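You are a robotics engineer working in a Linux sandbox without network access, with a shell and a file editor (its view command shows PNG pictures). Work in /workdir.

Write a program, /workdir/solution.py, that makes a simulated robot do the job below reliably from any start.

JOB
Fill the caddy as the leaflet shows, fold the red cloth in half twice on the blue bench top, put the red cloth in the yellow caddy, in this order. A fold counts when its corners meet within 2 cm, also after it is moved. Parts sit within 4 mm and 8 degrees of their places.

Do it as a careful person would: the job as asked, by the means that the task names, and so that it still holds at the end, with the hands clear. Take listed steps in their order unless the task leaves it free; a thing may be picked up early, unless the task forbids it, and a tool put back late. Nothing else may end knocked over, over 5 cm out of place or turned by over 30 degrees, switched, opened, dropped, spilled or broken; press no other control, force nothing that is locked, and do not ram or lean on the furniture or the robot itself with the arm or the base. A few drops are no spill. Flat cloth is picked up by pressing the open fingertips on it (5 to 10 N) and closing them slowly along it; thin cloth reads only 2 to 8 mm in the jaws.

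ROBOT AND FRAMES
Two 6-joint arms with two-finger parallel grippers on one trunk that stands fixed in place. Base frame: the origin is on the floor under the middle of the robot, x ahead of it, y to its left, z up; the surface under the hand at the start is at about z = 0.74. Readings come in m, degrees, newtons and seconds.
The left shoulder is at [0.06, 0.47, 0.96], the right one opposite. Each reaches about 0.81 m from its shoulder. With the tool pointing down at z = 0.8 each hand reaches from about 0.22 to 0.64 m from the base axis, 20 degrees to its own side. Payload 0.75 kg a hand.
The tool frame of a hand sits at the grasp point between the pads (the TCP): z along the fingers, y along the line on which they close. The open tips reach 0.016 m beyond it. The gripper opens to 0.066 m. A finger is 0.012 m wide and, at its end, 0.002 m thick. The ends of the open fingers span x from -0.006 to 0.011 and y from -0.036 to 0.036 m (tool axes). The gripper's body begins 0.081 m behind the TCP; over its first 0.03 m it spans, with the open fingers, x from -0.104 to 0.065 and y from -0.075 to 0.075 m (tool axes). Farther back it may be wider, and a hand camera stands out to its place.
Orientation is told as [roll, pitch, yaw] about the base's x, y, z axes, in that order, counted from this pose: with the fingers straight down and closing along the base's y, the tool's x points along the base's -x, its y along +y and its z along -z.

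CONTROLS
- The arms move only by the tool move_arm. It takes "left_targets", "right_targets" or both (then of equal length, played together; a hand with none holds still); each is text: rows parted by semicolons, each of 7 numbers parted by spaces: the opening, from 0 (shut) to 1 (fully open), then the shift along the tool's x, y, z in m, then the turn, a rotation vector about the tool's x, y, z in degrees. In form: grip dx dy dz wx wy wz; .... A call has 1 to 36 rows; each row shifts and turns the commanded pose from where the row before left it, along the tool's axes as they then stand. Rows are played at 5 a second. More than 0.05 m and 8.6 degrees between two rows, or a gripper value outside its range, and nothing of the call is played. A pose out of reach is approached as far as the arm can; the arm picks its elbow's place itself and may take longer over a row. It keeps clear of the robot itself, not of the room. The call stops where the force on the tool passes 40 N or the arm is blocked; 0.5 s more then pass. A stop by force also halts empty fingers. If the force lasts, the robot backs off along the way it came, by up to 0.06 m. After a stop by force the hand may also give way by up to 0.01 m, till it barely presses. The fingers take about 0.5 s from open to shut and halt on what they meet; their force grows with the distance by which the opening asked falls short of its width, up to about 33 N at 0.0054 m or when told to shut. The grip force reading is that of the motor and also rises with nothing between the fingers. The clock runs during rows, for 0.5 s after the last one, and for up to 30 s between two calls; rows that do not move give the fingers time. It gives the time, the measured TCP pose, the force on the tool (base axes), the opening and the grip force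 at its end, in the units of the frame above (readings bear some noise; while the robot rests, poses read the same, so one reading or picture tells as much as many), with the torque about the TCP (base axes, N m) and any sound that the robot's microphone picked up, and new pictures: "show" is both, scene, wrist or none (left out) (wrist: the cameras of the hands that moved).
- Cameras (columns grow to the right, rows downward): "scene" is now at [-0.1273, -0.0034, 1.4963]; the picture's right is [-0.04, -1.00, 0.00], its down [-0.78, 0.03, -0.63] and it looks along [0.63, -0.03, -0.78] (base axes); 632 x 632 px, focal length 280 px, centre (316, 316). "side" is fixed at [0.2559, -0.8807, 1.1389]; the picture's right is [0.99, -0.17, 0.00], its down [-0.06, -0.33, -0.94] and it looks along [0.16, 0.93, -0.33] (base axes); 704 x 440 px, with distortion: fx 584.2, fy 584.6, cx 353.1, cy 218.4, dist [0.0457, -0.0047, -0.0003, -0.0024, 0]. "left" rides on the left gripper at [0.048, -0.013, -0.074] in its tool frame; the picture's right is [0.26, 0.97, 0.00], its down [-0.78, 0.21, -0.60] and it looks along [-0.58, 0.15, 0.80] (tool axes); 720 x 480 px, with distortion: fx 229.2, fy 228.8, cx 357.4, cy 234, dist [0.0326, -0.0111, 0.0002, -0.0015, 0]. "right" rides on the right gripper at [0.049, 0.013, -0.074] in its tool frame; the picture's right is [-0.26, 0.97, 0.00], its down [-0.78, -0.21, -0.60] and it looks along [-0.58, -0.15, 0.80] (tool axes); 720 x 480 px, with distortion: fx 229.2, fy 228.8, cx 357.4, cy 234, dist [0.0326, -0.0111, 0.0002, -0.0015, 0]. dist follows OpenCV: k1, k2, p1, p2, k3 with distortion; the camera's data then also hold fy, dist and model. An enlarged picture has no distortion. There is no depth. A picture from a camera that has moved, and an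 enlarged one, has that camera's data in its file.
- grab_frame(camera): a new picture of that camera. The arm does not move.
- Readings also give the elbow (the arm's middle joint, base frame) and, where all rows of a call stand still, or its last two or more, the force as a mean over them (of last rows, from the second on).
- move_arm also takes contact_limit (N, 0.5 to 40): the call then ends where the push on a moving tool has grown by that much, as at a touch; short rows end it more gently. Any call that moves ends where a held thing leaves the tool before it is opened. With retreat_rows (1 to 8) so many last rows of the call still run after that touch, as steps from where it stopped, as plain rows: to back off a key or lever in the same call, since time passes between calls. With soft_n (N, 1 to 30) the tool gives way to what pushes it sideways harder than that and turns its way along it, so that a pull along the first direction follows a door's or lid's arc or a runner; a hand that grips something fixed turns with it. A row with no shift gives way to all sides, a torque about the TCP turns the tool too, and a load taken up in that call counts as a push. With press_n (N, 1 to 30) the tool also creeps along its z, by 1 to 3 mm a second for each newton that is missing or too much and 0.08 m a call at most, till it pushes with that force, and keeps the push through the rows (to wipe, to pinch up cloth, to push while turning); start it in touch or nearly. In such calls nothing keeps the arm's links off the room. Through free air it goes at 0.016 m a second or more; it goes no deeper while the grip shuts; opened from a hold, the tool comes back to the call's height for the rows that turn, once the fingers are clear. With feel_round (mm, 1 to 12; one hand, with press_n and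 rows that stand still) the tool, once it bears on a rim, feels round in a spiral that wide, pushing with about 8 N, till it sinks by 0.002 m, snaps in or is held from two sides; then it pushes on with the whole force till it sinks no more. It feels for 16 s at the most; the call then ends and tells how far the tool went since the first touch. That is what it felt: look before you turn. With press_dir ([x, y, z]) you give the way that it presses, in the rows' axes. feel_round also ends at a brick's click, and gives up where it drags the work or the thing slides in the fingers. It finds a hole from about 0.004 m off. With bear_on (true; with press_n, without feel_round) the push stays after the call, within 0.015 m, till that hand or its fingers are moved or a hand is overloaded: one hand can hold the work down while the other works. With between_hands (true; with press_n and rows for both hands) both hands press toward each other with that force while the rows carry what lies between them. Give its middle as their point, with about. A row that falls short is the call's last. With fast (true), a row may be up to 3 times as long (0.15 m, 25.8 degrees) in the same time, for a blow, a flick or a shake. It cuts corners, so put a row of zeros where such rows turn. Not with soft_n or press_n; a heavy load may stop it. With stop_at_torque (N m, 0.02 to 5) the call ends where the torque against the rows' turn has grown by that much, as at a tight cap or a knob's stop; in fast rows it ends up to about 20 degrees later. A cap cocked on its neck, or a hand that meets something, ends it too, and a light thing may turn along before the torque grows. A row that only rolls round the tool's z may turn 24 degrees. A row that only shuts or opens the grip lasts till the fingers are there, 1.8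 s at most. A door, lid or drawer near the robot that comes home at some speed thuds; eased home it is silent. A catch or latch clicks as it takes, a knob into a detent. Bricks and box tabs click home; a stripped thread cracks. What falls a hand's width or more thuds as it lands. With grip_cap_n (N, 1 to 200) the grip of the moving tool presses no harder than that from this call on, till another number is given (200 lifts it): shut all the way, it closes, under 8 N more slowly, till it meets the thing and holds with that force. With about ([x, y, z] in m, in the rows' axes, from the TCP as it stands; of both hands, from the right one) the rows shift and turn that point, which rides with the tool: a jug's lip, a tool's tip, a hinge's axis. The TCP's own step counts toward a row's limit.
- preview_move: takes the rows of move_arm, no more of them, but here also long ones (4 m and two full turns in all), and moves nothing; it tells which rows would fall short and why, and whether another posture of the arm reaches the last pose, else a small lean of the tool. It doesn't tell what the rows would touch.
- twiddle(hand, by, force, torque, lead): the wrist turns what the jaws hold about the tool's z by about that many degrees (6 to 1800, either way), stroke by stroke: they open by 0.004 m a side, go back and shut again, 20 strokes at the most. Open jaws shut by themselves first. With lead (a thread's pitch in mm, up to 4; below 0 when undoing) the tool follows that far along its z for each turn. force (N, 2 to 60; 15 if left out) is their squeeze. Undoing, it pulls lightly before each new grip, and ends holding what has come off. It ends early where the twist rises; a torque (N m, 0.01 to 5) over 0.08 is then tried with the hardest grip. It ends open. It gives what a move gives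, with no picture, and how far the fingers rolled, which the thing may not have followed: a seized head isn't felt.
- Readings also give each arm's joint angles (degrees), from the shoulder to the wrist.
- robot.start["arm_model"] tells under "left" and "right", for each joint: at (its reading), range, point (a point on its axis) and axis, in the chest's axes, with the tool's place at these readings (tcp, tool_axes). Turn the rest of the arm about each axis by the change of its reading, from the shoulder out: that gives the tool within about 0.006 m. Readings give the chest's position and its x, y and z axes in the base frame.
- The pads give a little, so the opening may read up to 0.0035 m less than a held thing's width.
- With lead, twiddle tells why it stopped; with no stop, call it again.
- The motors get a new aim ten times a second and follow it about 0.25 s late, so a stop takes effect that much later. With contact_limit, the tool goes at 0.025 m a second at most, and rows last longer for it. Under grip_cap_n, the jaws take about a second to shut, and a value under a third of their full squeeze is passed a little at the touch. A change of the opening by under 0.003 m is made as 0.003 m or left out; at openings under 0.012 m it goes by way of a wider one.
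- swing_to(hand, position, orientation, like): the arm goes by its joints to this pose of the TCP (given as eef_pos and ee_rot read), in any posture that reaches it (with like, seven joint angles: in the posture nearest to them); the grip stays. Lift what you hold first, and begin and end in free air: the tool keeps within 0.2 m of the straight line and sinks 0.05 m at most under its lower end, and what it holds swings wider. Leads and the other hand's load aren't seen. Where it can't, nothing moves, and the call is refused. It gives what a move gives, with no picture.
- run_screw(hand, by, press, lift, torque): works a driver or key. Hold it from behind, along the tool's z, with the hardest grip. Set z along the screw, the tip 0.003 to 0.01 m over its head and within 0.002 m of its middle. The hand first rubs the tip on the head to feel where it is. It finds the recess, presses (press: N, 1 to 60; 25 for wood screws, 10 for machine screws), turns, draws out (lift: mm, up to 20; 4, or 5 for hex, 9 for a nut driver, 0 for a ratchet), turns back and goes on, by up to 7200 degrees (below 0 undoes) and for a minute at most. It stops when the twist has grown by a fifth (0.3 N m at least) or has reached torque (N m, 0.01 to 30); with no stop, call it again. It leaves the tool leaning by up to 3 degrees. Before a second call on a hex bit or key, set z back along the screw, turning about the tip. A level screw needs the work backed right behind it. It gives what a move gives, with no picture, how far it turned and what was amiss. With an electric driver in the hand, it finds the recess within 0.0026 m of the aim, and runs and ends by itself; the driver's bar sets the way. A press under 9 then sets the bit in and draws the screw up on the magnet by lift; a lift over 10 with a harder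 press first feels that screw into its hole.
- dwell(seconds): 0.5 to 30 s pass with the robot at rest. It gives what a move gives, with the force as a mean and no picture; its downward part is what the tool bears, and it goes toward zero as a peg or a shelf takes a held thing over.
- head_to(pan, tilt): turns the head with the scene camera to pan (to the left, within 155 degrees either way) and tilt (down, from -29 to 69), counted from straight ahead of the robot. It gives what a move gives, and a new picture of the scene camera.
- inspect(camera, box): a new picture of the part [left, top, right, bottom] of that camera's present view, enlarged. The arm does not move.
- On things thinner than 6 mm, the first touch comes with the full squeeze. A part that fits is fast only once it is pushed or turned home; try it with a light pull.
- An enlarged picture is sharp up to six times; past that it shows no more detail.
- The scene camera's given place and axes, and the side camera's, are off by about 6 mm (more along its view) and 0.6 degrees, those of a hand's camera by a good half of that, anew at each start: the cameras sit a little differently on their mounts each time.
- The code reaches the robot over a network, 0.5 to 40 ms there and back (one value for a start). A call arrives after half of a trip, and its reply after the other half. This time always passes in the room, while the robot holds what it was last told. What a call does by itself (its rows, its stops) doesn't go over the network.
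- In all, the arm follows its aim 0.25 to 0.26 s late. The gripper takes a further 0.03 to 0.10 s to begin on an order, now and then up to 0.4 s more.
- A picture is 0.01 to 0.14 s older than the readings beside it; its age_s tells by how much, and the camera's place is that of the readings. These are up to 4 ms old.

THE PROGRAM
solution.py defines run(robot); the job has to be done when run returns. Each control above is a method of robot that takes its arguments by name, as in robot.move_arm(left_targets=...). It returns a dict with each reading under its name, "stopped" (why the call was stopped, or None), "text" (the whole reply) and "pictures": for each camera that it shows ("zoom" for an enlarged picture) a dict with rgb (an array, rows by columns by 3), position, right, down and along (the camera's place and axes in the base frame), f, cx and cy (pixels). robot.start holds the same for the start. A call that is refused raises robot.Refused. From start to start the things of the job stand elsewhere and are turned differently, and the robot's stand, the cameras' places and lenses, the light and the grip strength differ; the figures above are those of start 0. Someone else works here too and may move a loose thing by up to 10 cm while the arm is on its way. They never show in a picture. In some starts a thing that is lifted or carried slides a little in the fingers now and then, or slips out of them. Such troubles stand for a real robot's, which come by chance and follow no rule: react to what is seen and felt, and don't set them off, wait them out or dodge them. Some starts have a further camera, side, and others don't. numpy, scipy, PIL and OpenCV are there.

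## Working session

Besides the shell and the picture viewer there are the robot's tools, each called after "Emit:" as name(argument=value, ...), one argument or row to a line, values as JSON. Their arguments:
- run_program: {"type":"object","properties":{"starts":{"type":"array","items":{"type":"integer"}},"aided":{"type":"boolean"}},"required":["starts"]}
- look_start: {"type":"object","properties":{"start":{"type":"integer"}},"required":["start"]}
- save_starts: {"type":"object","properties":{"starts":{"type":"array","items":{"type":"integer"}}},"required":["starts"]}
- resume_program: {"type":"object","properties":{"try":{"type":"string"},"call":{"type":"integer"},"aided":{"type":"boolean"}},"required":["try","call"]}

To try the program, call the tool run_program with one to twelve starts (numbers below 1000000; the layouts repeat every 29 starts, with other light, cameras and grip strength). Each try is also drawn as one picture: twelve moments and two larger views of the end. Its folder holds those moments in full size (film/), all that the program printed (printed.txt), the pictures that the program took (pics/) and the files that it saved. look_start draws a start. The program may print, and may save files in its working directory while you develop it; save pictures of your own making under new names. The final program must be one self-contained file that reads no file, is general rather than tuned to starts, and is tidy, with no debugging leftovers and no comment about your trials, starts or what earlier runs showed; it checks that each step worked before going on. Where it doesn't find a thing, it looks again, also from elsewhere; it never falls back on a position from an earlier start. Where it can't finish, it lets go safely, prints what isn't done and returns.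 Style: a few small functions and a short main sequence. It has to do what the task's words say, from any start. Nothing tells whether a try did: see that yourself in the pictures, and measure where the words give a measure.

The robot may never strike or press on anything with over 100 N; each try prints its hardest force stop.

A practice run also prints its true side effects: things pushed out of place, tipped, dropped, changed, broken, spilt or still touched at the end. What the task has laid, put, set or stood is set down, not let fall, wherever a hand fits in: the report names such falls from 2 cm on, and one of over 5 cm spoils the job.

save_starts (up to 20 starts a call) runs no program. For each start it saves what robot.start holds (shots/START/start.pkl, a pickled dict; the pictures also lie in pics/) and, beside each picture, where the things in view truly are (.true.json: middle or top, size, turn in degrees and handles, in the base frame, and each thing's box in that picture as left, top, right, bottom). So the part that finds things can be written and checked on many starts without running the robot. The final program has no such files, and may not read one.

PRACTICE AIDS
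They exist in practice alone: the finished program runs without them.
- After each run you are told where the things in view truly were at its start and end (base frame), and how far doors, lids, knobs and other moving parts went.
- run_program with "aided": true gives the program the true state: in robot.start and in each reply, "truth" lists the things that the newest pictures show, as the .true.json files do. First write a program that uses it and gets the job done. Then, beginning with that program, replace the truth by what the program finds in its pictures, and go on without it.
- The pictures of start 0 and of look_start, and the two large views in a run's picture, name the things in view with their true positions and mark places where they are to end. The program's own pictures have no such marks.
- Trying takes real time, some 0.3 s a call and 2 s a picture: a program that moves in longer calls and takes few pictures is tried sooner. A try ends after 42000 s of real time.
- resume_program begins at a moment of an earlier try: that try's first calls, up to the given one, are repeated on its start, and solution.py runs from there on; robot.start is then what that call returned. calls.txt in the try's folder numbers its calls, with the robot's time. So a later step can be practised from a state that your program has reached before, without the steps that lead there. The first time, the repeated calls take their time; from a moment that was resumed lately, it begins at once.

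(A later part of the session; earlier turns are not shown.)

```bash
cd /workdir && cat src/f_fold.py
```

```text
# ---------------------------------------------------------------- handling the cloth

EX, EY = np.eye(3)[:2]
CREASE = 0.023                      # how much cloth stands above the fingertips in a pinch
CLEARANCE = 0.0105                  # between the bench's edge and fingertips that grip what hangs over it


def box_round(points, margin):
    return list(itertools.product(*zip(np.min(points, 0) - margin, np.max(points, 0) + margin)))


def see_cloth(cell):
    """The cloth in an enlarged scene picture, with the arms aside."""
    cell.clear()
    view = cell.scene(box_round(Cloth(cell.turn_head(20)).outline, 0.04))
    cloth_truth(cell,'see',Cloth(view)) #DEV
    return Cloth(view)


def hover(arm, pose, cloth):
    """Go over a pose on the cloth, and measure the hand's place on the cloth's outline."""
    arm.swing(arm.eased(shifted(pose, UP * 0.13)))
    arm.jaws(1)
    view = arm.look()
    eye, information, met = cloth.fit(view)
    print('sight',arm.side,met.sum(),len(met),(gap(arm.eye(),eye)*U).round(1),cloth.shows(view)) #DEV
    if met.sum() >= 25 and norm(gap(view.pose, eye)[:3]) < 0.025:
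        arm.doubt[[12, 13], [12, 13]] += 0.003 ** 2
        arm.learn_eye(eye, information)
    elif not cloth.shows(view):
        raise Trouble("the cloth isn't where it was")


def align(arm, pose, cloth, point, *ways):
    """Look closely at the cloth's sides that lie these ways from a point on it, with the hand turned as in
    the pose, and correct the arm's place by them."""
    rims = np.array([cloth.rim(point, way) for way in ways])
    over = arm.eased(frame(pose[:3, :3], rims.mean(0) + UP * 0.06) @ frame(origin=(-0.035, 0, 0)) @ inv(TIP))
    arm.swing(arm.eased(shifted(over, UP * 0.07)))
    arm.jaws(0)
    arm.move(over)
    seen = Cloth(arm.look(box_round(rims, np.array([0.04, 0.04, 0]))))
    shift = sum(rim - seen.rim(rim - way * 0.022, way) for rim, way in zip(rims, ways))
    print('align',mm(shift)) #DEV
    if norm(shift) > 0.02:
        raise Trouble("the cloth isn't where it was")
    arm.errors = arm.errors + np.r_[np.zeros(12), shift, 0]
    arm.jaws(1)


def rise(arm):
    """Take the push off the bench and go up."""
    arm.cell.play({arm: [(shifted(arm.aim, UP * lift), arm.grip) for lift in (0.02, 0.04)]})
    arm.move(arm.eased(shifted(arm.hand(), UP * 0.1)))


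def slide(arm, cloth, start, *goals):
    """Press the open fingertips on the cloth and slide it along the bench."""
    hover(arm, start, cloth)
    arm.press(start, 4)
    arm.move(*goals, step=0.015, press_n=7)
    say(arm,'slid',goals[-1]) #DEV
    rise(arm)


def clench(cell, arms):
    """Shut the fingers on cloth; where they halt with a weak grip, shut them anew."""
    cell.play({arm: [(arm.aim, 0)] for arm in arms}, grip_cap_n=200)
    for slack in (0.03, 0.05, 0.015, 0.08):
        weak = [arm for arm in arms if arm.reading("gripper_force") < 14]
        if weak:
            print('FIRM',[(a.reading('finger_gap'),a.reading('gripper_force')) for a in weak]) #DEV
            cell.play({arm: [(arm.aim, arm.reading("finger_gap") / 0.066 + slack), (arm.aim, 0)] for arm in weak})


def slip_out(arm, way):
    """Let go of cloth that lies on the lower finger: that one stays, then slides out along a way."""
    across = arm.hand()[:3, 1] * np.sign(arm.hand()[2, 1])
    arm.cell.play({arm: [(shifted(arm.aim, across * 0.033 * x), x) for x in (0.2, 0.3, 0.4)]})
    hand = arm.hand()
    arm.move(*(arm.eased(shifted(hand, way * out + UP * up)) for out, up in ((0.035, 0.004), (0.055, 0.03), (0.06, 0.12))),
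             step=0.015)


# ---------------------------------------------------------------- the first fold

def pinch_pose(arm, point, yaw, most):
    """The pose for a pinch that leans no more than the arm needs; None if that is more than `most` degrees."""
    poses = (tip_pose(point, yaw, tilt) for tilt in rad(np.arange(6, most, 2)))
    return next((pose for pose in poses if arm.stretch(pose) < 0.572), None)


def right_limit(cell):
    """The y to which the cloth is brought for the right hand, which has to stay clear of the filled caddy."""
    tall = max(seat(cell.caddy, part)[1, 3] for part in PARTS)
    return max(0.0, caddy_corners(cell.caddy)[:, 1].max() + 0.04, tall + 0.13)


def fold_place(cell, cloth):
    """Where the middle of the cloth is to lie, so that both hands reach it."""
    return np.array([np.clip(cloth.middle[0] - 0.02, 0.395, 0.41), right_limit(cell) + cloth.width / 2, BENCH + 0.001])


def draw_near(cell, cloth):
    """Slide the flat cloth by its right edge to where the right hand reaches it."""
    start = cloth.rim(cloth.middle, -cloth.leftward) + cloth.leftward * 0.03 - UP * 0.001
    goal = fold_place(cell, cloth) - EY * (cloth.width / 2 - 0.03)
    slide(cell.left, cloth, tip_pose(start, heading(-cloth.leftward)), tip_pose(goal, -np.pi / 2))


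def middle_poses(cell, cloth, most):
    """For each hand, its pose for a pinch at its end of the cloth's middle line; None if out of reach."""
    poses = {}
    for arm, near, far, side, inset in ((cell.left, 0, 3, 1, 0.0125), (cell.right, 1, 2, -1, 0.01)):
        outward, farward = cloth.leftward * side, unit(cloth.corners[far] - cloth.corners[near])
        point = cloth.corners[[near, far]].mean(0) - outward * 0.036
        point = (cloth.rim(point, farward) + cloth.rim(point, -farward)) / 2
        poses[arm] = pinch_pose(arm, cloth.rim(point, outward) - outward * inset - UP * 0.001, heading(-outward), most)
    return poses


def nip(cell, poses):
    """Press the open fingertips on the cloth and close them slowly along it."""
    light = {}
    for arm, pose in poses.items():
        arm.jaws(0.85, grip_cap_n=200)
        light[arm] = arm.press(pose, 8)
    A=ab(cell,poses) #DEV
    cell.play({arm: [(shifted(arm.aim, -UP * 0.0002 * (i % 2)), x) for i, x in enumerate(np.linspace(0.785, 0.18, 10))]
               for arm in poses})
    cell.play({arm: [(light[arm], 0.18), (shifted(light[arm], UP * 0.0005), 0.18)] for arm in poses})
    clench(cell, poses)
    pinch_note(cell,poses,A) #DEV


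def pinched_evenly(cell, cloth, depth):
    """Whether both hands hold cloth, and have drawn the near corners in by about a finger's travel."""
    view = cell.scene(box_round(cloth.outline, 0.04))
    drawn = [(cloth.corner(near, view) - cloth.corners[3 - near]) @ cloth.ahead + depth for near in (0, 1)]
    print('drawn',mm(drawn)) #DEV
    return drawn[0] > 0.015 and max(drawn) < 0.034 and min(arm.reading("finger_gap") for arm in cell.arms) >= 0.0017


def unpinch(cell):
    """Open the fingers along the cloth, and go up."""
    cell.play({arm: [(shifted(arm.loaded(arm.aim, -UP * 6), UP * 0.0002 * (i % 2)), x)
                     for i, x in enumerate(np.linspace(0, 1, 12))] for arm in cell.arms})
    for arm in cell.arms:
        rise(arm)


def smoothed(cell, depth):
    """The cloth as it lies once a ridge, if there is one, has been drawn out by the far half."""
    cloth = see_cloth(cell)
    ridge = depth - cloth.sides.min()
    if ridge < 0.012:
        return cloth
    point = cloth.middle + cloth.ahead * 0.075 + cloth.leftward * 0.06 * np.sign(cloth.sides[1] - cloth.sides[0])
    arm, way = min(cell.arms, key=lambda arm: norm(point - arm.shoulder)), cloth.ahead * (ridge + 0.012)
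    goal = arm.eased(tip_pose(point + way, heading(way)))
    slide(arm, cloth, shifted(goal, -way), goal)
    return see_cloth(cell)


def lay_in_half(cell, cloth, poses):
    """Lift the cloth by its middle line, so that it hangs in two halves, and draw it over the bench toward the robot."""
    left, right = ((pose @ TIP)[:3, 3] for pose in poses.values())
    start = frame(turn(UP * heading(np.cross(left - right, UP))), (left + right) / 2)
    half = cloth.depth / 2
    hang, goal = half - CREASE, frame(origin=(0.335, *fold_place(cell, cloth)[1:]))
    rolls = {cell.left: rad(30), cell.right: rad(45)}

    def go(*stops):
        cell.move({arm: [arm.eased(line @ nudge([x, 0, z, 0, -rolls[arm] * roll, 0]) @ inv(start) @ poses[arm])
                         for line, x, z, roll in stops] for arm in poses}, step=0.02)

    for height in (0.02, half / 2, half + 0.02):
        go((start, 0, height, 0))
    for x, roll in ((0.085, 0), (0.145, 0.55), (0.2, 1)):
        go((goal, x, half + 0.02, roll))
    lnote(cell,'hang') #DEV
    go(*((goal, x, hang * height, roll) for x, height, roll in
         ((0.2, 1.08, 1), (0.165, 0.94, 1), (0.125, 0.82, 0.8), (0.088, 0.63, 0.65), (0.054, 0.41, 0.5),
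          (0.024, 0.2, 0.4), (0, 0.063, 0.33))))
    lnote(cell,'down') #DEV
    cell.play({arm: [(arm.aim, 0.25), (arm.aim, 0.45)] for arm in poses})
    go((goal, -0.04, 0.012, 0.33), (goal, -0.045, 0.04, 0.33), (goal, -0.04, 0.13, 0.33))


def first_fold(cell, depth):
    """Fold the far half of the cloth, which is that deep, on the near half."""
    most = 23
    for _ in range(8):
        cloth = smoothed(cell, depth)
        poses = middle_poses(cell, cloth, most)
        if any(pose is None for pose in poses.values()):
            draw_near(cell, cloth)
            most += 10
            continue
        for arm, pose in poses.items():
            hover(arm, pose, cloth)
        cell.cloth=cloth #DEV
        nip(cell, poses)
        if pinched_evenly(cell, cloth, depth):
            return lay_in_half(cell, cloth, poses)
        unpinch(cell)
    raise Trouble("the fingers don't get hold of the cloth's middle")


# ---------------------------------------------------------------- gripping the cloth at the bench's edge

# Where and how the left hand grips: its x on the bench's edge and its yaw and roll; how far the cloth hangs over; the
# left and right corner of its open side, and how far ahead of that side the grip is; from where the lower finger comes in;
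# the least thickness of all the layers.
EdgeGrip = collections.namedtuple("EdgeGrip", "x yaw roll overhang corners inset outward least")
END_GRIP = EdgeGrip(0.39, 0, rad(-38), 0.034, (3, 2), -0.06, (0, 0.033, 0), 0.0018)
CORNER_GRIP = EdgeGrip(0.375, rad(45), rad(-57), 0.038, (0, 1), 0.028, (-0.052, 0.019, 0), 0.003)


class Brink:
    """The bench's left edge, over which the folded cloth is slid so that a finger gets under it."""

    def __init__(self, cell, grip):
        """Measure the cloth while it lies flat; find the edge, and feel for it with the hand turned as it will grip."""
        self.cell, self.arm, self.grip, cloth = cell, cell.left, grip, see_cloth(cell)
        self.axes = tip_pose(np.zeros(3), grip.yaw, 0, grip.roll)[:3, :3]
        left, right = map(cloth.corner, grip.corners)
        self.length = norm(left - right)
        self.offset = inv(self.anchor(cloth)) @ on_bench(left, heading(left - right) - np.pi / 2)
        xs, start = np.arange(grip.x - 0.06, grip.x + 0.1, 0.004), cloth.outline[:, 1].max()
        ys = find_brink(cell.scene(), xs, np.arange(start - 0.06, 1.1, 0.001)) + np.arange(-0.03, 0.03, 0.001)
        self.y = find_brink(cell.scene([(xs[0], ys[0], BENCH), (xs[-1], ys[-1], BENCH)]), xs, ys)
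        print('brink',round(self.y,4)) #DEV
        self.errors = self.feel()

    def anchor(self, cloth):
        """What hangs over droops, so the cloth's place is measured at its right corner."""
        return cloth.side_frame(self.grip.corners[1], self.length - 0.05)

    def feel(self):
        """Touch the bench's top and its side with shut fingers. Gives the arm's errors there."""
        arm, x = self.arm, self.grip.x
        top, side = (frame(self.axes, point - way * (np.abs(way @ self.axes[:, :2]) @ [0.006, 0.002])) @ inv(TIP)
                     for way, point in ((-UP, (x, self.y - 0.025, BENCH)), (-EY, (x, self.y, BENCH - 0.012))))
        arm.swing(arm.eased(shifted(top, UP * 0.1)))
        arm.jaws(0)
        arm.doubt[[13, 14], [13, 14]] += 0.005 ** 2
        self.cell.play({arm: [(arm.press(top, 4), 0)]})
        arm.move(shifted(top, UP * 0.02), shifted(side, EY * 0.021 + UP * 0.032), step=0.02)
        try:
            arm.move(shifted(side, EY * 0.021), step=0.01)
        except Trouble:
            arm.errors[13] -= 0.012     # the fingers have come down on the top
            raise
        self.cell.play({arm: [(shifted(arm.press(side, 2, -EY), EY * 0.012), 0)]})
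        say(arm,'off',shifted(side,EY*.012)) #DEV
        arm.move(arm.eased(shifted(side, EY * 0.012 + UP * 0.12)), step=0.02)
        arm.jaws(1)
        return arm.errors

    def slide_out(self):
        """Slide the cloth till its left side hangs over. Gives the cloth and a frame at its left corner."""
        goal = on_bench((self.grip.x - self.grip.inset, self.y + self.grip.overhang))
        for slack in np.linspace(1, 1.8, 5):
            cloth = see_cloth(self.cell)
            corner = self.anchor(cloth) @ self.offset
            print('edge',(gap(goal,corner)*U).round(1)[[0,1,5]],round(self.length,3)); inF(self.cell,'edge',corner) #DEV
            miss = gap(corner, goal)[[0, 1, 5]]
            if np.all(np.abs(miss) / (0.02, 0.004, rad(4)) < slack):
                return cloth, corner
            lead = self.grip.overhang + 0.03 if miss[1] > 0 else self.length - 0.04     # pushed cloth would buckle
            touch = tip_pose((apply(inv(corner), cloth.middle)[0], -lead, 0.003), -np.pi / 2)
            slide(self.arm, cloth, corner @ touch, shifted(goal @ touch, EY * 0.0025 * np.sign(miss[1])))
        raise Trouble("the cloth doesn't slide to the bench's edge")

    def tab(self, corner):
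        """How much of the overhanging cloth comes between the fingers."""
        return apply(corner, EX * self.grip.inset)[1] - self.y - CLEARANCE

    def take(self, cloth, corner):
        """Grip all the overhanging layers from above and below. The lower finger rises as the jaws close,
        and keeps off the bench while it could catch under its top."""
        arm, inset, outward = self.arm, self.grip.inset, corner[:3, :3] @ self.grip.outward
        shut = corner @ frame(self.axes, (inset, -self.tab(corner), 0)) @ inv(TIP)

        def opened(back, height, opening):
            lower = outward * back + UP * height + EY * np.interp(height, (-0.028, -0.02), (0.0045, 0))
            return shifted(shut, lower + shut[:3, 1] * np.sign(shut[2, 1]) * opening / 2)

        arm.errors, under = self.errors, 0.015 - 0.066 * abs(shut[2, 1])
        align(arm, shut, cloth, apply(corner, (inset, -self.grip.overhang - 0.025, 0.002)), -corner[:3, 0] * np.sign(inset))
        arm.move(arm.eased(opened(1, 0.03, 0.066)), arm.eased(opened(1, under, 0.066)), step=0.02)
        try:
            arm.move(opened(0, under, 0.066), step=0.015)
            arm.settle(opened(0, under, 0.066), 0.002, 2)
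            say(arm,'under',opened(0, under, 0.066)) #DEV
            stages = np.linspace((under, 0.066), (0.002, 0.016), 9)[1:]
            self.cell.play({arm: list(zip(arm.aims([opened(0, *stage) for stage in stages]), stages[:, 1] / 0.066))})
            clench(self.cell, [arm])
            say(arm,'shut',opened(0,.002,.016)); inF(self.cell,'shut',corner,1); intool(arm) #DEV
            if arm.reading("finger_gap") < self.grip.least:
                raise Trouble("the fingers haven't got all the layers of the cloth")
        except Trouble:
            arm.grip = 1
            arm.move(opened(0, under, 0.066), *(arm.eased(opened(1, height, 0.066)) for height in (under, 0.03)), step=0.015)
            raise


# ---------------------------------------------------------------- the second fold

def second_fold(cell, brink):
    """Take the left end of the once folded cloth by its faces and lay it over on the right end."""
    arm, inset, length, (cloth, strip) = cell.left, brink.grip.inset, brink.length, brink.slide_out()
    radius = length / 2 - brink.tab(strip)

    def over(across, height, roll, drift=np.zeros(3)):
        point = (inset, -length / 2 - across * radius, height * radius)
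        return arm.eased(shifted(strip @ tip_pose(point, 0, 0, rad(roll)), drift))

    def moved():
        return cloth.corner(1, cell.scene(box_round(cloth.corners[1:2], 0.05))) - cloth.corner(1)

    align(arm, over(1, 0, 45), cloth, apply(strip, (-0.035, 0.035 - length, 0.002)), strip[:3, 0], -strip[:3, 1])
    landing = arm.errors
    arm.move(shifted(arm.hand(), UP * 0.07))
    brink.take(cloth, strip)
    drawn_in = moved().clip(-0.004, 0.004)      # by the closing fingers
    offset = drawn_in * [-1, 2, 0] + [0.003, brink.y + 0.006 - arm.tip()[1], 0]
    ascent = [over(-0.97, 0.08, -38), over(-0.88, 0.22, -38), over(-0.6, 0.42, -20), over(-0.3, 0.48, 5), over(0, 0.48, 30)]
    arm.move(*ascent, step=0.02)
    print('apex',arm.reading("finger_gap")) #DEV
    if arm.reading("finger_gap") < brink.grip.least:
        arm.move(*ascent[::-1], step=0.02)
        slip_out(arm, EY)
        raise Trouble("a layer of the cloth has slipped out of the fingers")
    print('switch',(gap(arm.hand(),arm.hand(None,landing))*U).round(1)) #DEV
    arm.errors = landing
    arm.move(over(0.3, 0.44, 45), over(0.55, 0.38, 45), over(0.75, 0.3, 45), step=0.02)
    drift = moved()
    print('offset',mm(offset)) #DEV
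    for across, height in ((0.88, 0.22), (0.96, 0.16), (1, 0.09), (1, 0.09)):
        print('drift',mm(drawn_in),mm(drift+offset),round(length,3)); across<.9 and inF(cell,'mid',strip) #DEV
        arm.move(over(across, height, 45, drift + offset), step=0.015)
        drift += strip[:3, 1] * (strip[:3, 1] @ (moved() - drift))     # the lower half may be pulled along
    arm.settle(over(1, 0.09, 45, drift + offset), 0.002, 2)
    print('drift',mm(drawn_in),mm(drift+offset),round(length,3)); say(arm,'laid',over(1, 0.09, 45, drift + offset)); inF(cell,'laid',strip,1) #DEV
    slip_out(arm, -strip[:3, 1])
    arm.park(); inF(cell,'fold2',strip,1) #DEV


# ---------------------------------------------------------------- putting the cloth in the caddy

def turn_cloth(cell):
    """Turn the twice folded cloth round on the spot, so that its open corner becomes the near left one."""
    cloth = see_cloth(cell)
    middle = cloth.middle + UP * 0.003
    slide(cell.left, cloth, tip_pose(middle, heading(cloth.leftward)),
          *(tip_pose((0.42, *middle[1:]), yaw) for yaw in (0, -np.pi / 2)))


def lay_in(cell, brink, errors):
    """Lift the folded cloth by its open corner, let it hang, and lay it out in the bay, where the arm has these errors."""
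    arm, (cloth, packet) = cell.left, brink.slide_out()
    size = np.array([cloth.depth, -brink.length, 0])
    brink.take(cloth, packet)
    held = inv(packet) @ arm.hand() @ TIP
    way, length = unit((size - held[:3, 3]) * [1, 1, 0]), norm((size - held[:3, 3])[:2]) - 0.008

    def over(corner, onward, height, lean=-29):
        axes = turn(np.cross(way, UP) * rad(lean)) @ held[:3, :3]
        return arm.eased(corner @ frame(axes, held[:3, 3] * [1, 1, 0] + (way * onward + UP * height) * length) @ inv(TIP))

    arm.move(*(over(packet, *stop) for stop in ((0, 0.05, 0), (0.085, 0.25, -5), (0.25, 0.55, -13), (0.47, 0.8, -20),
                                                 (0.68, 0.97, -26), (0.76, 1.2))), step=0.02)
    cloth_truth(cell,'hang',pic=True); intool(arm) #DEV
    overview(cell)
    arm.errors = errors
    place = cell.caddy @ frame(origin=BAY + (0.009, -0.006, 0) - size / 2)
    if V.get('bench'): place=on_bench((.45,.12))@frame(origin=-size/2) #DEV
    arm.move(shifted(over(packet, 0.76, 1.55), -EY * 0.1), over(place, 0.3, 1.55), over(place, 0.8, 1.45),
             over(place, 0.82, 1.1))
    cloth_truth(cell,'over',pic=True,F=place) #DEV
    arm.move(*(over(place, onward, height) for onward, height in
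               ((0.8, 0.98), (0.72, 0.9), (0.55, 0.72), (0.33, 0.5), (0.13, 0.27), (0, 0.07))), step=0.015)
    say(arm,'laid',over(place,0,.07)); cloth_truth(cell,'laid',pic=True,F=place) #DEV
    slip_out(arm, -place[:3, :3] @ way)
    arm.park(); cloth_truth(cell,'in',pic=True,F=place) #DEV
```

```bash
cd /workdir && cat sm.py; cat ed.py; ls runs | tail -15; grep -n "thermometer" runs/137_start271/log.txt | head -40
```

```text
# sm.py run: one summary per try
import sys,glob,re
for d in sorted(glob.glob(f'runs/{sys.argv[1]}_*'),key=lambda d:int(d.split('start')[1])):
    L=open(d+'/log.txt').read().split('\n'); k=int(d.split('start')[1]); o=[]; last=None; hauls=0
    for l in L:
        if l.startswith('C '): last=l
        S=lambda: re.search(r' S (\d+)',last)[1]
        if l.startswith('stood'): o.append('~'+l.split()[1][:2]+l.split()[-1][:-1])
        elif l.startswith('felt-in'): o.append('%'+l.split()[1][:2]+('+' if float(l.split()[2])<12 else '-'))
        elif l.startswith('SAVE fill'): o.append('FILL@%d'%float(l.split()[2]))
        elif l.startswith('Q '): o.append('Q'+'/'.join(re.findall(r'=(-?\d+)',l)))
        elif l.startswith('SAVE fold1'): o.append('f1:'+'/'.join(re.search(r'pairs (\d+) (\d+)',last).groups()))
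        elif l.startswith('F fold2'): o.append('d'+re.search(r' d (\[.*?\])',l)[1].replace(' ',''))
        elif l.startswith('SAVE fold '): o.append('f2:'+S())
        elif l.startswith('haul '): o.append('h')
        elif l.startswith('brink') and 'f2' in ''.join(o): o.append('turn:'+S())
        elif l.startswith(('C hang','C laid','C in')): o.append(l.split()[1]+':'+S())
        elif l.startswith('C bay'): o.append('bay:'+S()+re.search(r"'inF', (\[.*?\])",l.split("'inF', ")[0]+"'inF', "+'[0]')[1][:0])
        elif l.startswith('STOP') and 'sank' not in l: o.append('{'+l[5:45]+'}')
        elif 'trying again' in l: o.append('<'+l.split(';')[0][4:50]+'>')
        elif l.startswith(('Stopped','The job')): o.append(l.split('. Not')[0][:70])
    print(k,'L%d'%(k%29),re.sub(r'( h\b)+',lambda m:' %dh'%(len(m[0])//2),' '.join(o)))
def sub(f,a,b,n=1):
    f=f'/workdir/src/{f}.py'; s=open(f).read(); assert s.count(a)>=1,(f,a); open(f,'w').write(s.replace(a,b,n))
def cut(f,a,b,new):
    f=f'/workdir/src/{f}.py'; s=open(f).read(); i=s.index(a); j=s.index(b,i+1) if b else len(s); open(f,'w').write(s[:i]+new+s[j:])
136_start258
136_start259
136_start260
137_start261
137_start262
137_start263
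137_start264
137_start266
137_start267
137_start268
137_start269
137_start270
137_start271
137_start272
137_start273
178:cand thermometer 0.003 0.78 [ 0.607 -0.004  0.744] [-0.003 -0.001  1.   ]
179:loc thermometer [ 0.606 -0.004  0.744] (array([ 1.3,  0.6, -0.2]), -176, 0)
181:take thermometer right 0.74 [-4.7  1.9  4.8  0.3 -0.4 -0. ]
193:stood thermometer (array([-2. ,  1. , -0.5]), -176, 2)
195:cand thermometer 0.003 0.05 [ 0.604 -0.618  0.743] [ 0.003 -0.003  1.   ]
196:cand thermometer 0.06 0.05 [ 0.601 -0.615  0.743] [ 0.026 -0.019  0.999]
197:cand thermometer 0.003 0.04 [ 0.474 -0.596  0.739] [-0.002 -0.002  1.   ]
198:cand thermometer 0.06 0.04 [ 0.472 -0.595  0.74 ] [ 0.028 -0.012  1.   ]
199:cand thermometer 0.003 0.0 [ 0.497 -0.683  0.742] [-0.001 -0.001  1.   ]
200:cand thermometer 0.06 0.0 [ 0.502 -0.689  0.742] [-0.044  0.036  0.998]
201:cand thermometer 0.003 0.2 [0.59  0.244 0.739] [0.002 0.003 1.   ]
202:cand thermometer 0.06 0.23 [0.596 0.24  0.739] [-0.064  0.029  0.998]
203:cand thermometer 0.003 0.09 [ 0.461 -0.505  0.739] [0.    0.002 1.   ]
204:cand thermometer 0.06 0.13 [ 0.478 -0.525  0.745] [-0.018  0.059  0.998]
205:cand thermometer 0.003 0.19 [ 0.332 -0.274  0.742] [-0.     0.002  1.   ]
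206:cand thermometer 0.06 0.24 [ 0.337 -0.279  0.745] [-0.053  0.062  0.997]
207:cand thermometer 0.003 0.07 [ 0.492 -0.554  0.74 ] [-0.001 -0.001  1.   ]
208:cand thermometer 0.06 0.07 [ 0.492 -0.548  0.739] [ 0.052 -0.049  0.997]
209:cand thermometer 0.003 0.07 [ 0.558 -0.567  0.741] [-0.     0.001  1.   ]
210:cand thermometer 0.06 0.08 [ 0.554 -0.564  0.744] [ 0.027 -0.029  0.999]
211:cand thermometer 0.003 0.14 [ 0.489 -0.219  0.741] [-0.     0.001  1.   ]
212:cand thermometer 0.06 0.17 [ 0.493 -0.227  0.74 ] [-0.02   0.058  0.998]
213:cand thermometer 0.003 0.16 [ 0.486 -0.104  0.743] [-0.002 -0.001  1.   ]
214:cand thermometer 0.06 0.21 [ 0.48  -0.112  0.74 ] [0.048 0.08  0.996]
215:cand thermometer 0.003 0.09 [ 0.619 -0.4    0.745] [ 0.001 -0.002  1.   ]
216:cand thermometer 0.06 0.16 [ 0.616 -0.399  0.745] [ 0.046 -0.052  0.998]
217:cand thermometer 0.003 0.14 [0.586 0.25  0.74 ] [-0.002 -0.001  1.   ]
218:cand thermometer 0.06 0.15 [0.58  0.244 0.743] [0.03  0.048 0.998]
219:cand thermometer 0.003 0.15 [ 0.504 -0.157  0.741] [-0.001  0.003  1.   ]
220:cand thermometer 0.06 0.2 [ 0.506 -0.15   0.745] [-0.045 -0.059  0.997]
221:cand thermometer 0.003 0.16 [ 0.541 -0.457  0.744] [0.001 0.002 1.   ]
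222:cand thermometer 0.06 0.34 [ 0.54  -0.462  0.742] [0.067 0.022 0.998]
223:cand thermometer 0.003 0.26 [ 0.337 -0.266  0.745] [-0.001  0.001  1.   ]
224:cand thermometer 0.06 0.27 [ 0.343 -0.266  0.742] [-0.047 -0.014  0.999]
225:cand thermometer 0.003 0.09 [ 0.296 -0.463  0.739] [-0.002 -0.003  1.   ]
226:cand thermometer 0.06 0.1 [ 0.299 -0.477  0.739] [-0.029  0.045  0.999]
227:cand thermometer 0.1 0.47 [ 0.364 -0.573  0.75 ] [-1.     0.017  0.004]
228:cand thermometer 0.1 0.1 [ 0.512 -0.608  0.737] [0.947 0.307 0.095]
229:cand thermometer 0.1 0.15 [ 0.199 -0.617  0.739] [0.922 0.381 0.065]
230:cand thermometer 0.1 0.39 [0.805 0.246 0.754] [-0.932  0.361 -0.025]
```

```bash
cd /workdir && cat src/x_dev.py src/x_dev2.py src/x_resume.py mk.sh rq.py
```

```text
import pickle
np.set_printoptions(precision=3,suppress=True,linewidth=170)
TRUTH={}
import builtins
_log=open('log.txt','w')
def print(*a): builtins.print(*a,file=_log,flush=True)
_call=Cell.call
def _note(r):
    for t in r.get('truth') or []: TRUTH[t['name']+('T' if 'top' in t else '')]=t
def _spy(self,control,**a):
    r=_call(self,control,**a); _note(r)
    if r.get('stopped'): print('STOP',r['time_s'],r['stopped'][:90],[(r[s+'_eef_pos'],r[s+'_force']) for s in ('left','right') if s+' hand' in r['stopped']])
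    extra=[l for l in r['text'].split('\n') if not l.startswith(('left_','right_','time_s','chest','head pan','truth','left joints','right joints','stopped','stops so')) and l.strip()]
    if extra and control in ('move_arm','swing_to'): print('TEXT',r.get('time_s'),' | '.join(extra)[:260])
    return r
Cell.call=_spy
U=np.repeat([1e3,57.3],3)
LAYS=np.array([[0.455, -0.2, 0.384, 0.258], [0.51, -0.227, 0.398, 0.266], [0.509, -0.284, 0.399, 0.239], [0.534, -0.249, 0.385, 0.236], [0.44, -0.045, 0.404, 0.432], [0.511, -0.257, 0.401, 0.272], [0.56, -0.494, 0.455, 0.02], [0.455, -0.35, 0.384, 0.06], [0.557, -0.21, 0.459, 0.298], [0.496, -0.358, 0.41, 0.104], [0.455, -0.2, 0.41, 0.204], [0.471, -0.299, 0.384, 0.208], [0.474, -0.45, 0.415, 0.072], [0.505, -0.15, 0.447, 0.284], [0.455, -0.3, 0.387, 0.146], [0.487, -0.394, 0.405, 0.165], [0.507, -0.344, 0.383, 0.118], [0.455, -0.2, 0.415, 0.232], [0.51, -0.259, 0.407, 0.264], [0.481, -0.324, 0.418, 0.088], [0.539, -0.256, 0.397, 0.171], [0.447, -0.406, 0.377, 0.079], [0.526, -0.317, 0.388, 0.114], [0.48, -0.354, 0.385, 0.134], [0.483, -0.216, 0.386, 0.219], [0.455, -0.2, 0.403, 0.221], [0.473, -0.22, 0.414, 0.266], [0.488, -0.237, 0.413, 0.227], [0.565, -0.34, 0.419, 0.154]])
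def layout():
    return int(np.argmin(norm(LAYS-[*TRUTH['yellow caddy']['centre'][:2],*TRUTH['red cloth']['centre'][:2]],axis=1)))
def say(arm,tag='',goal=None):
    H=arm.hand()
    print(tag,arm.side[0],'t',arm.cell.reply['time_s'],H[:3,3],'' if goal is None else (gap(goal,H)*U).round(1),'F',arm.reading('force'),'gap',arm.reading('finger_gap'),arm.reading('gripper_force'))
def to_scene(cell):
    t=TRUTH['yellow caddy']; return cell.caddy@inv(frame(turn(UP*rad(t['yaw'])),(*t['centre'][:2],BENCH)))
def cloth_old(cell,tag='',pic=True):
    if not hasattr(cell,'cbox'):
        m=np.array(TRUTH['red cloth']['centre']); cell.cbox=m+np.array([[-.2,.25,0],[.2,-.25,0],[.2,.25,.12],[-.2,-.25,0]])
    if pic: cell.scene(cell.cbox)
    t=TRUTH['red cloth']; c=apply(cell.G,t['own_corners'])
    print(tag,'cloth',(c-[0,0,.74]).__mul__(1000).round().astype(int).tolist(),t['top_z'],t.get('lies_open')); return c

def guarded(f):
    def run(robot):
        try: f(robot)
        except Exception:
            import traceback; print(traceback.format_exc()[-700:])
    return run
N={'purple':'purple capped bottle','blue':'blue capped bottle','green':'green capped bottle','red':'red capped bottle','spirit':'small spirit bottle','thermometer':'thermometer case','marker':'black labelling marker'}
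D=[]
def keep(tag,v,arm,part,**more):
    D.append(dict(tag=tag,k=part.name,rgb=cv2.imencode('.png',v.rgb.astype(np.uint8))[1],pose=v.pose,focal=v.focal,centre=v.centre,dist=v.dist,hand=arm.hand(),truth=dict(TRUTH.get(N[part.name],{})),caddy=arm.cell.caddy,**more))
    pickle.dump(D[-1],open('d.pkl','ab'))
def err(cell,part,pose):
    t=TRUTH.get(N[part.name])
    if not t: return ''
    return ((apply(pose,UP*part.height/2)-apply(cell.G,t['centre']))*1e3).round(1),round((np.degrees(heading(pose[:,0])-heading(cell.G[:,0]))-t['yaw']+90+180)%360-180),t['tilt']
def again(robot):
    """pop the next queued experiment and rebuild the cell of its try"""
    import os,types
    jobs=eval(open('/workdir/queue.txt').read())
    here=np.array(robot.start['left_joint angles']); t=robot.start['time_s']
    for i,(name,kw) in enumerate(jobs):
        if not any(abs(float(l.split()[1])-t)<.11 and 'swing_to' in l for l in open(f'/workdir/runs/{name}/calls.txt') if l[0].isdigit()): continue
        try: os.close(os.open(f'/workdir/q/{i}',os.O_CREAT|os.O_EXCL)); break
        except FileExistsError: pass
    print('JOB',i,name,kw)
    s=pickle.load(open(f"/workdir/runs/{kw.pop('state',name)}/{kw.pop('file','state')}.pkl","rb"))
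    first=s.get('start') or pickle.load(open(f"/workdir/shots/{name.split('start')[1]}/start.pkl",'rb'))
    cell=Cell(types.SimpleNamespace(start=first)); cell.robot,cell.reply,cell.first,cell.more=robot,robot.start,first,s.get('more',{}); _note(first)
    cell.caddy,cell.G,cell.scene_error=s['caddy'],s['G'],s['se']
    for a,e in zip(cell.arms,s['errors']): a.errors,a.doubt,a.aim,a.leaning=e; a.grip=.45
    cell.lenses['scene']=View(cell.call('head_to',pan=s.get('pan',0),tilt=50)['pictures']['scene'])
    return cell,kw
V=dict(off=.0035,tilt=6,most=41,skip=0,tab=.024,gx=.06,hz=.003,hn=4,ex=.008,ey=.002)
def own(cell): return apply(cell.G, TRUTH['red cloth']['own_corners'])
def spread(c): return int(round(1e3*max(norm(a-b) for a in c for b in c)))
def mm(x): return (np.array(x)*1e3).round().astype(int).tolist()
def cloth_truth(cell,tag,seen=None,pic=False,F=None):
    if not TRUTH: return
    if pic:
        m=apply(cell.G,TRUTH['red cloth']['centre']); t=cell.left.tip(); m=(m+t)/2 if t[2]<1.06 else m; m[2]=.8; cell.scene(m+np.array([[-.15,.25,-.06],[.15,-.25,0],[.15,.2,.14],[-.15,-.25,-.06]]))
    c=own(cell); t=TRUTH['red cloth']
    print('C',tag,cell.reply['time_s'],mm(c[0]-[0,0,BENCH]),'rel',mm(c[1:]-c[0]),'S',spread(c),'pairs',spread(c[[0,3]]),spread(c[[1,2]]),t['top_z'],t['lies_open'],
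      '' if F is None else ('inF',mm(apply(inv(F),c)[:,:2].mean(0)),mm(apply(inv(F),apply(cell.G,t['corners']))[:,:2])))
    if seen is not None: print('  seen',mm((seen.corners-apply(cell.G,t['corners'])[[np.argmin(norm(apply(cell.G,t['corners'])-k,axis=1)) for k in seen.corners]])[:,:2]),'box-own',mm((seen.corner(0)-c[0])[:2]),mm((seen.corner(1)-c[1])[:2]),'size',mm([seen.depth,seen.width]),round(np.degrees(heading(seen.ahead))))
def intool(arm):
    if TRUTH: print('  tool',mm(apply(inv(arm.hand()@TIP),own(arm.cell))),arm.reading('finger_gap'),arm.reading('gripper_force'))
def caddy_truth(cell,pose):
    if not TRUTH: return
    t=TRUTH['yellow caddyT']; T=cell.G@frame(turn(UP*rad(t['yaw'])),(*t['top'][:2],BENCH))@frame(origin=(.028,0,0))
    print('caddy',T[:2,3],t['yaw'],'off plan',(gap(pose,T)*U).round()[[0,1,5]],'seen',(gap(T,cell.caddy)*U).round()[[0,1,5]],[np.r_[e[0],e[2]].round().astype(int).tolist() for p in PARTS for e in [err(cell,p,seat(T,p))] if e])
def begin(robot,arms=(0,1)):
    cell=Cell(robot); _note(robot.start); k=layout(); survey(cell); cell.G=to_scene(cell)
    for i in arms: calibrate(cell.arms[i]); cell.arms[i].park()
    return cell,k
def save(cell,name='state'):
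    if not TRUTH: return
    cell.clear(); cell.left.swing(tool_pose((0.27,0.62,1.085),rad(35))); print('SAVE',name,cell.reply['time_s']); pickle.dump(dict(start=getattr(cell,'first',cell.robot.start),more=getattr(cell,'more',{}),errors=[(a.errors,a.doubt,a.aim,a.leaning) for a in cell.arms],caddy=cell.caddy,G=cell.G,se=cell.scene_error,pan=round(cell.reply['head pan, tilt'][0]/10)*10),open(name+'.pkl','wb'))
def start_no(robot):
    import glob
    for f in glob.glob('/workdir/shots/*/start.pkl'):
        s=pickle.load(open(f,'rb'))
        if s['left_joint angles']==robot.start['left_joint angles'] and np.allclose(s['pictures']['scene']['position'],robot.start['pictures']['scene']['position'],atol=1e-5): return int(f.split('/')[-2])
    return -1
def inF(cell,tag,F,pic=False):
    if not TRUTH: return
    if pic: cell.scene(apply(F,[[-.18,.03,0],[.05,-.42,0],[.05,.03,.2],[-.18,-.42,0]]))
    c=apply(inv(F),own(cell)); print('F',tag,mm(c[[0,3,1,2]]),'d',mm((c[[0,3]].mean(0)-c[[1,2]].mean(0))[:2]),'S',spread(c),cell.left.reading('finger_gap'))
def ab(cell,poses):
    if not TRUTH: return
    cell.view=cell.scene(box_round(cell.cloth.outline,.04)); c=own(cell); out=[]
    for arm,n,f in ((cell.left,0,3),(cell.right,1,2)):
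        u=unit(c[f]-c[n]); t=arm.tip(); out.append(np.array([(t-c[n])@u,(c[f]-t)@u]))
    return np.array(out)
def pack(v): return dict(rgb=cv2.imencode('.png',v.rgb.astype(np.uint8))[1],pose=v.pose,focal=v.focal,centre=v.centre,dist=v.dist)
def pinch_note(cell,poses,A):
    if not TRUTH: return
    C=ab(cell,poses)
    print('Q',*[f"| t{np.degrees(np.arccos(-poses[a][2,2])):.0f} {mm(A[i,0]-A[i,1])} {mm(A[i]-C[i])} ={mm(C[i,0]-C[i,1])} g{a.reading('finger_gap')*1e4:.0f}" for i,a in enumerate(poses)])
    pickle.dump(dict(before=pack(cell.cloth.view),after=pack(cell.view),tips=[a.tip() for a in poses],own=own(cell),A=A,C=C,gaps=[a.reading('finger_gap') for a in poses]),open('pinch.pkl','ab'))
def lnote(cell,tag):
    if not TRUTH: return
    cell.scene([[.28,-.03,.74],[.6,-.03,.74],[.55,.25,.92],[.28,.25,.74]]); c=own(cell); l,r=cell.left.tip(),cell.right.tip()
    print('L',tag,'left',mm(c[0]-l),mm(c[3]-l),'right',mm(c[1]-r),mm(c[2]-r),'pairs',spread(c[[0,3]]),spread(c[[1,2]]),'bend',[round(float(a.bend(a.hand())),2) for a in cell.arms])
_run=run
def run(robot):
    if robot.start['time_s']<1: return _run(robot)
    cell,kw=again(robot)
    for a in cell.arms: a.grip=1
    V.update(kw.get('V',{}))
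    try: exec(kw['do'])
    except Exception:
        import traceback; print(traceback.format_exc()[-600:])
#!/bin/bash
cd /workdir; cat src/a_base.py src/b_view.py src/b_item.py src/c_arm.py $(for f in "$@"; do echo src/$f.py; done) > solution.py; python3 -m py_compile solution.py; date
# rq.py 'do' run:save[:V] ... : write the queue and tell the calls to resume from
import sys,os,glob
jobs=[]
for spec in sys.argv[2:]:
    name,save,*v=spec.split(':',2)
    t=[float(l.split()[2]) for l in open(f'runs/{name}/log.txt') if l.startswith(f'SAVE {save} ')][0]
    c=[l.split()[0] for l in open(f'runs/{name}/calls.txt') if l[0].isdigit() and 'swing_to' in l and abs(float(l.split()[1])-t)<.11]
    print(name,'call',c[-1]); jobs.append((name,dict(file=save,do=sys.argv[1],V=eval('dict(%s)'%''.join(v)))))
open('queue.txt','w').write(repr(jobs))
for f in glob.glob('q/*'): os.remove(f)
```

```bash
cd /workdir && sed -n 178,194p runs/137_start271/log.txt | cut -c1-220; awk '$2>262 && $2<280' runs/137_start271/calls.txt | cut -c1-260; ls runs/137_start271/pics | sed -n 40,70p
```

```text
cand thermometer 0.003 0.78 [ 0.607 -0.004  0.744] [-0.003 -0.001  1.   ]
loc thermometer [ 0.606 -0.004  0.744] (array([ 1.3,  0.6, -0.2]), -176, 0)
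plan right [ 0.461 -0.111  0.745] [44. 40. 40.] 
take thermometer right 0.74 [-4.7  1.9  4.8  0.3 -0.4 -0. ]
shut r t 255.7 [ 0.601 -0.001  0.865] [-0.8  1.7  0.9  0.   0.2  0.2] F [-2.9, -3.5, 3.8] gap 0.0143 23.6
held 1 0.76 0.75 [ 0.   0.8 -0.9 -1.2  0.5 -0. ] [-1.2  0.  -1.8 -1.5  0.9 -0. ] foot [81.7 -1.4 83.5] cap [ 1. -0.  3.]
held 1 0.8 0.64 [-0.8 -0.5 -0.  -0.3  0.4 -0. ] [11.4  5.5  0.6  2.7 -5.7  0. ] foot [82.4 -1.2 82.9] cap [1.  0.  3.1]
  low [-0.5  0.  30.2] 0.002 0.0 [1.6, 3.4, 3.9]
  low [-0.6  0.4 28.1] 0.002 0.0 [0.5, 2.9, 4.6]
  low [-0.3 -0.5 26.1] 0.002 0.0 [-0.4, 2.4, 4.1]
  low [-0.9  0.6 23.9] 0.002 0.0 [0.4, 2.6, 3.6]
  low [-1.6  1.2 22.3] 0.002 0.3 [-0.8, 1.4, 5.0]
  low [-0.3  1.3 22.5] 0.002 2.4 [0.9, 2.8, 6.0]
  low [-0.8  2.7 22.2] 0.002 4.2 [-0.4, 3.5, 7.4]
  low [ 1.3 -0.9 22.3] 0.002 6.4 [-3.4, -0.7, 9.8]
stood thermometer (array([-2. ,  1. , -0.5]), -176, 2)
over 173 1.0
236 262.5 s move_arm
237 262.5 s inspect
238 264.3 s move_arm
239 264.3 s inspect
240 265.8 s move_arm
241 266.6 s move_arm
242 267.3 s move_arm
243 268.0 s move_arm
244 268.8 s move_arm
245 269.5 s move_arm
246 270.2 s move_arm
247 270.9 s move_arm
248 271.8 s move_arm
249 271.8 s inspect
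250 273.5 s move_arm
251 275.5 s move_arm
252 277.8 s swing_to
253 277.8 s inspect
254 278.2 s inspect
255 278.7 s inspect
256 279.3 s inspect
257 279.8 s inspect
045_zoom.png
047_zoom.json
047_zoom.png
049_zoom.json
049_zoom.png
081_zoom.json
081_zoom.png
082_zoom.json
082_zoom.png
083_zoom.json
083_zoom.png
084_zoom.json
084_zoom.png
085_zoom.json
085_zoom.png
089_zoom.json
089_zoom.png
098_zoom.json
098_zoom.png
100_zoom.json
100_zoom.png
102_zoom.json
102_zoom.png
123_zoom.json
123_zoom.png
124_zoom.json
124_zoom.png
125_zoom.json
125_zoom.png
126_zoom.json
126_zoom.png
```

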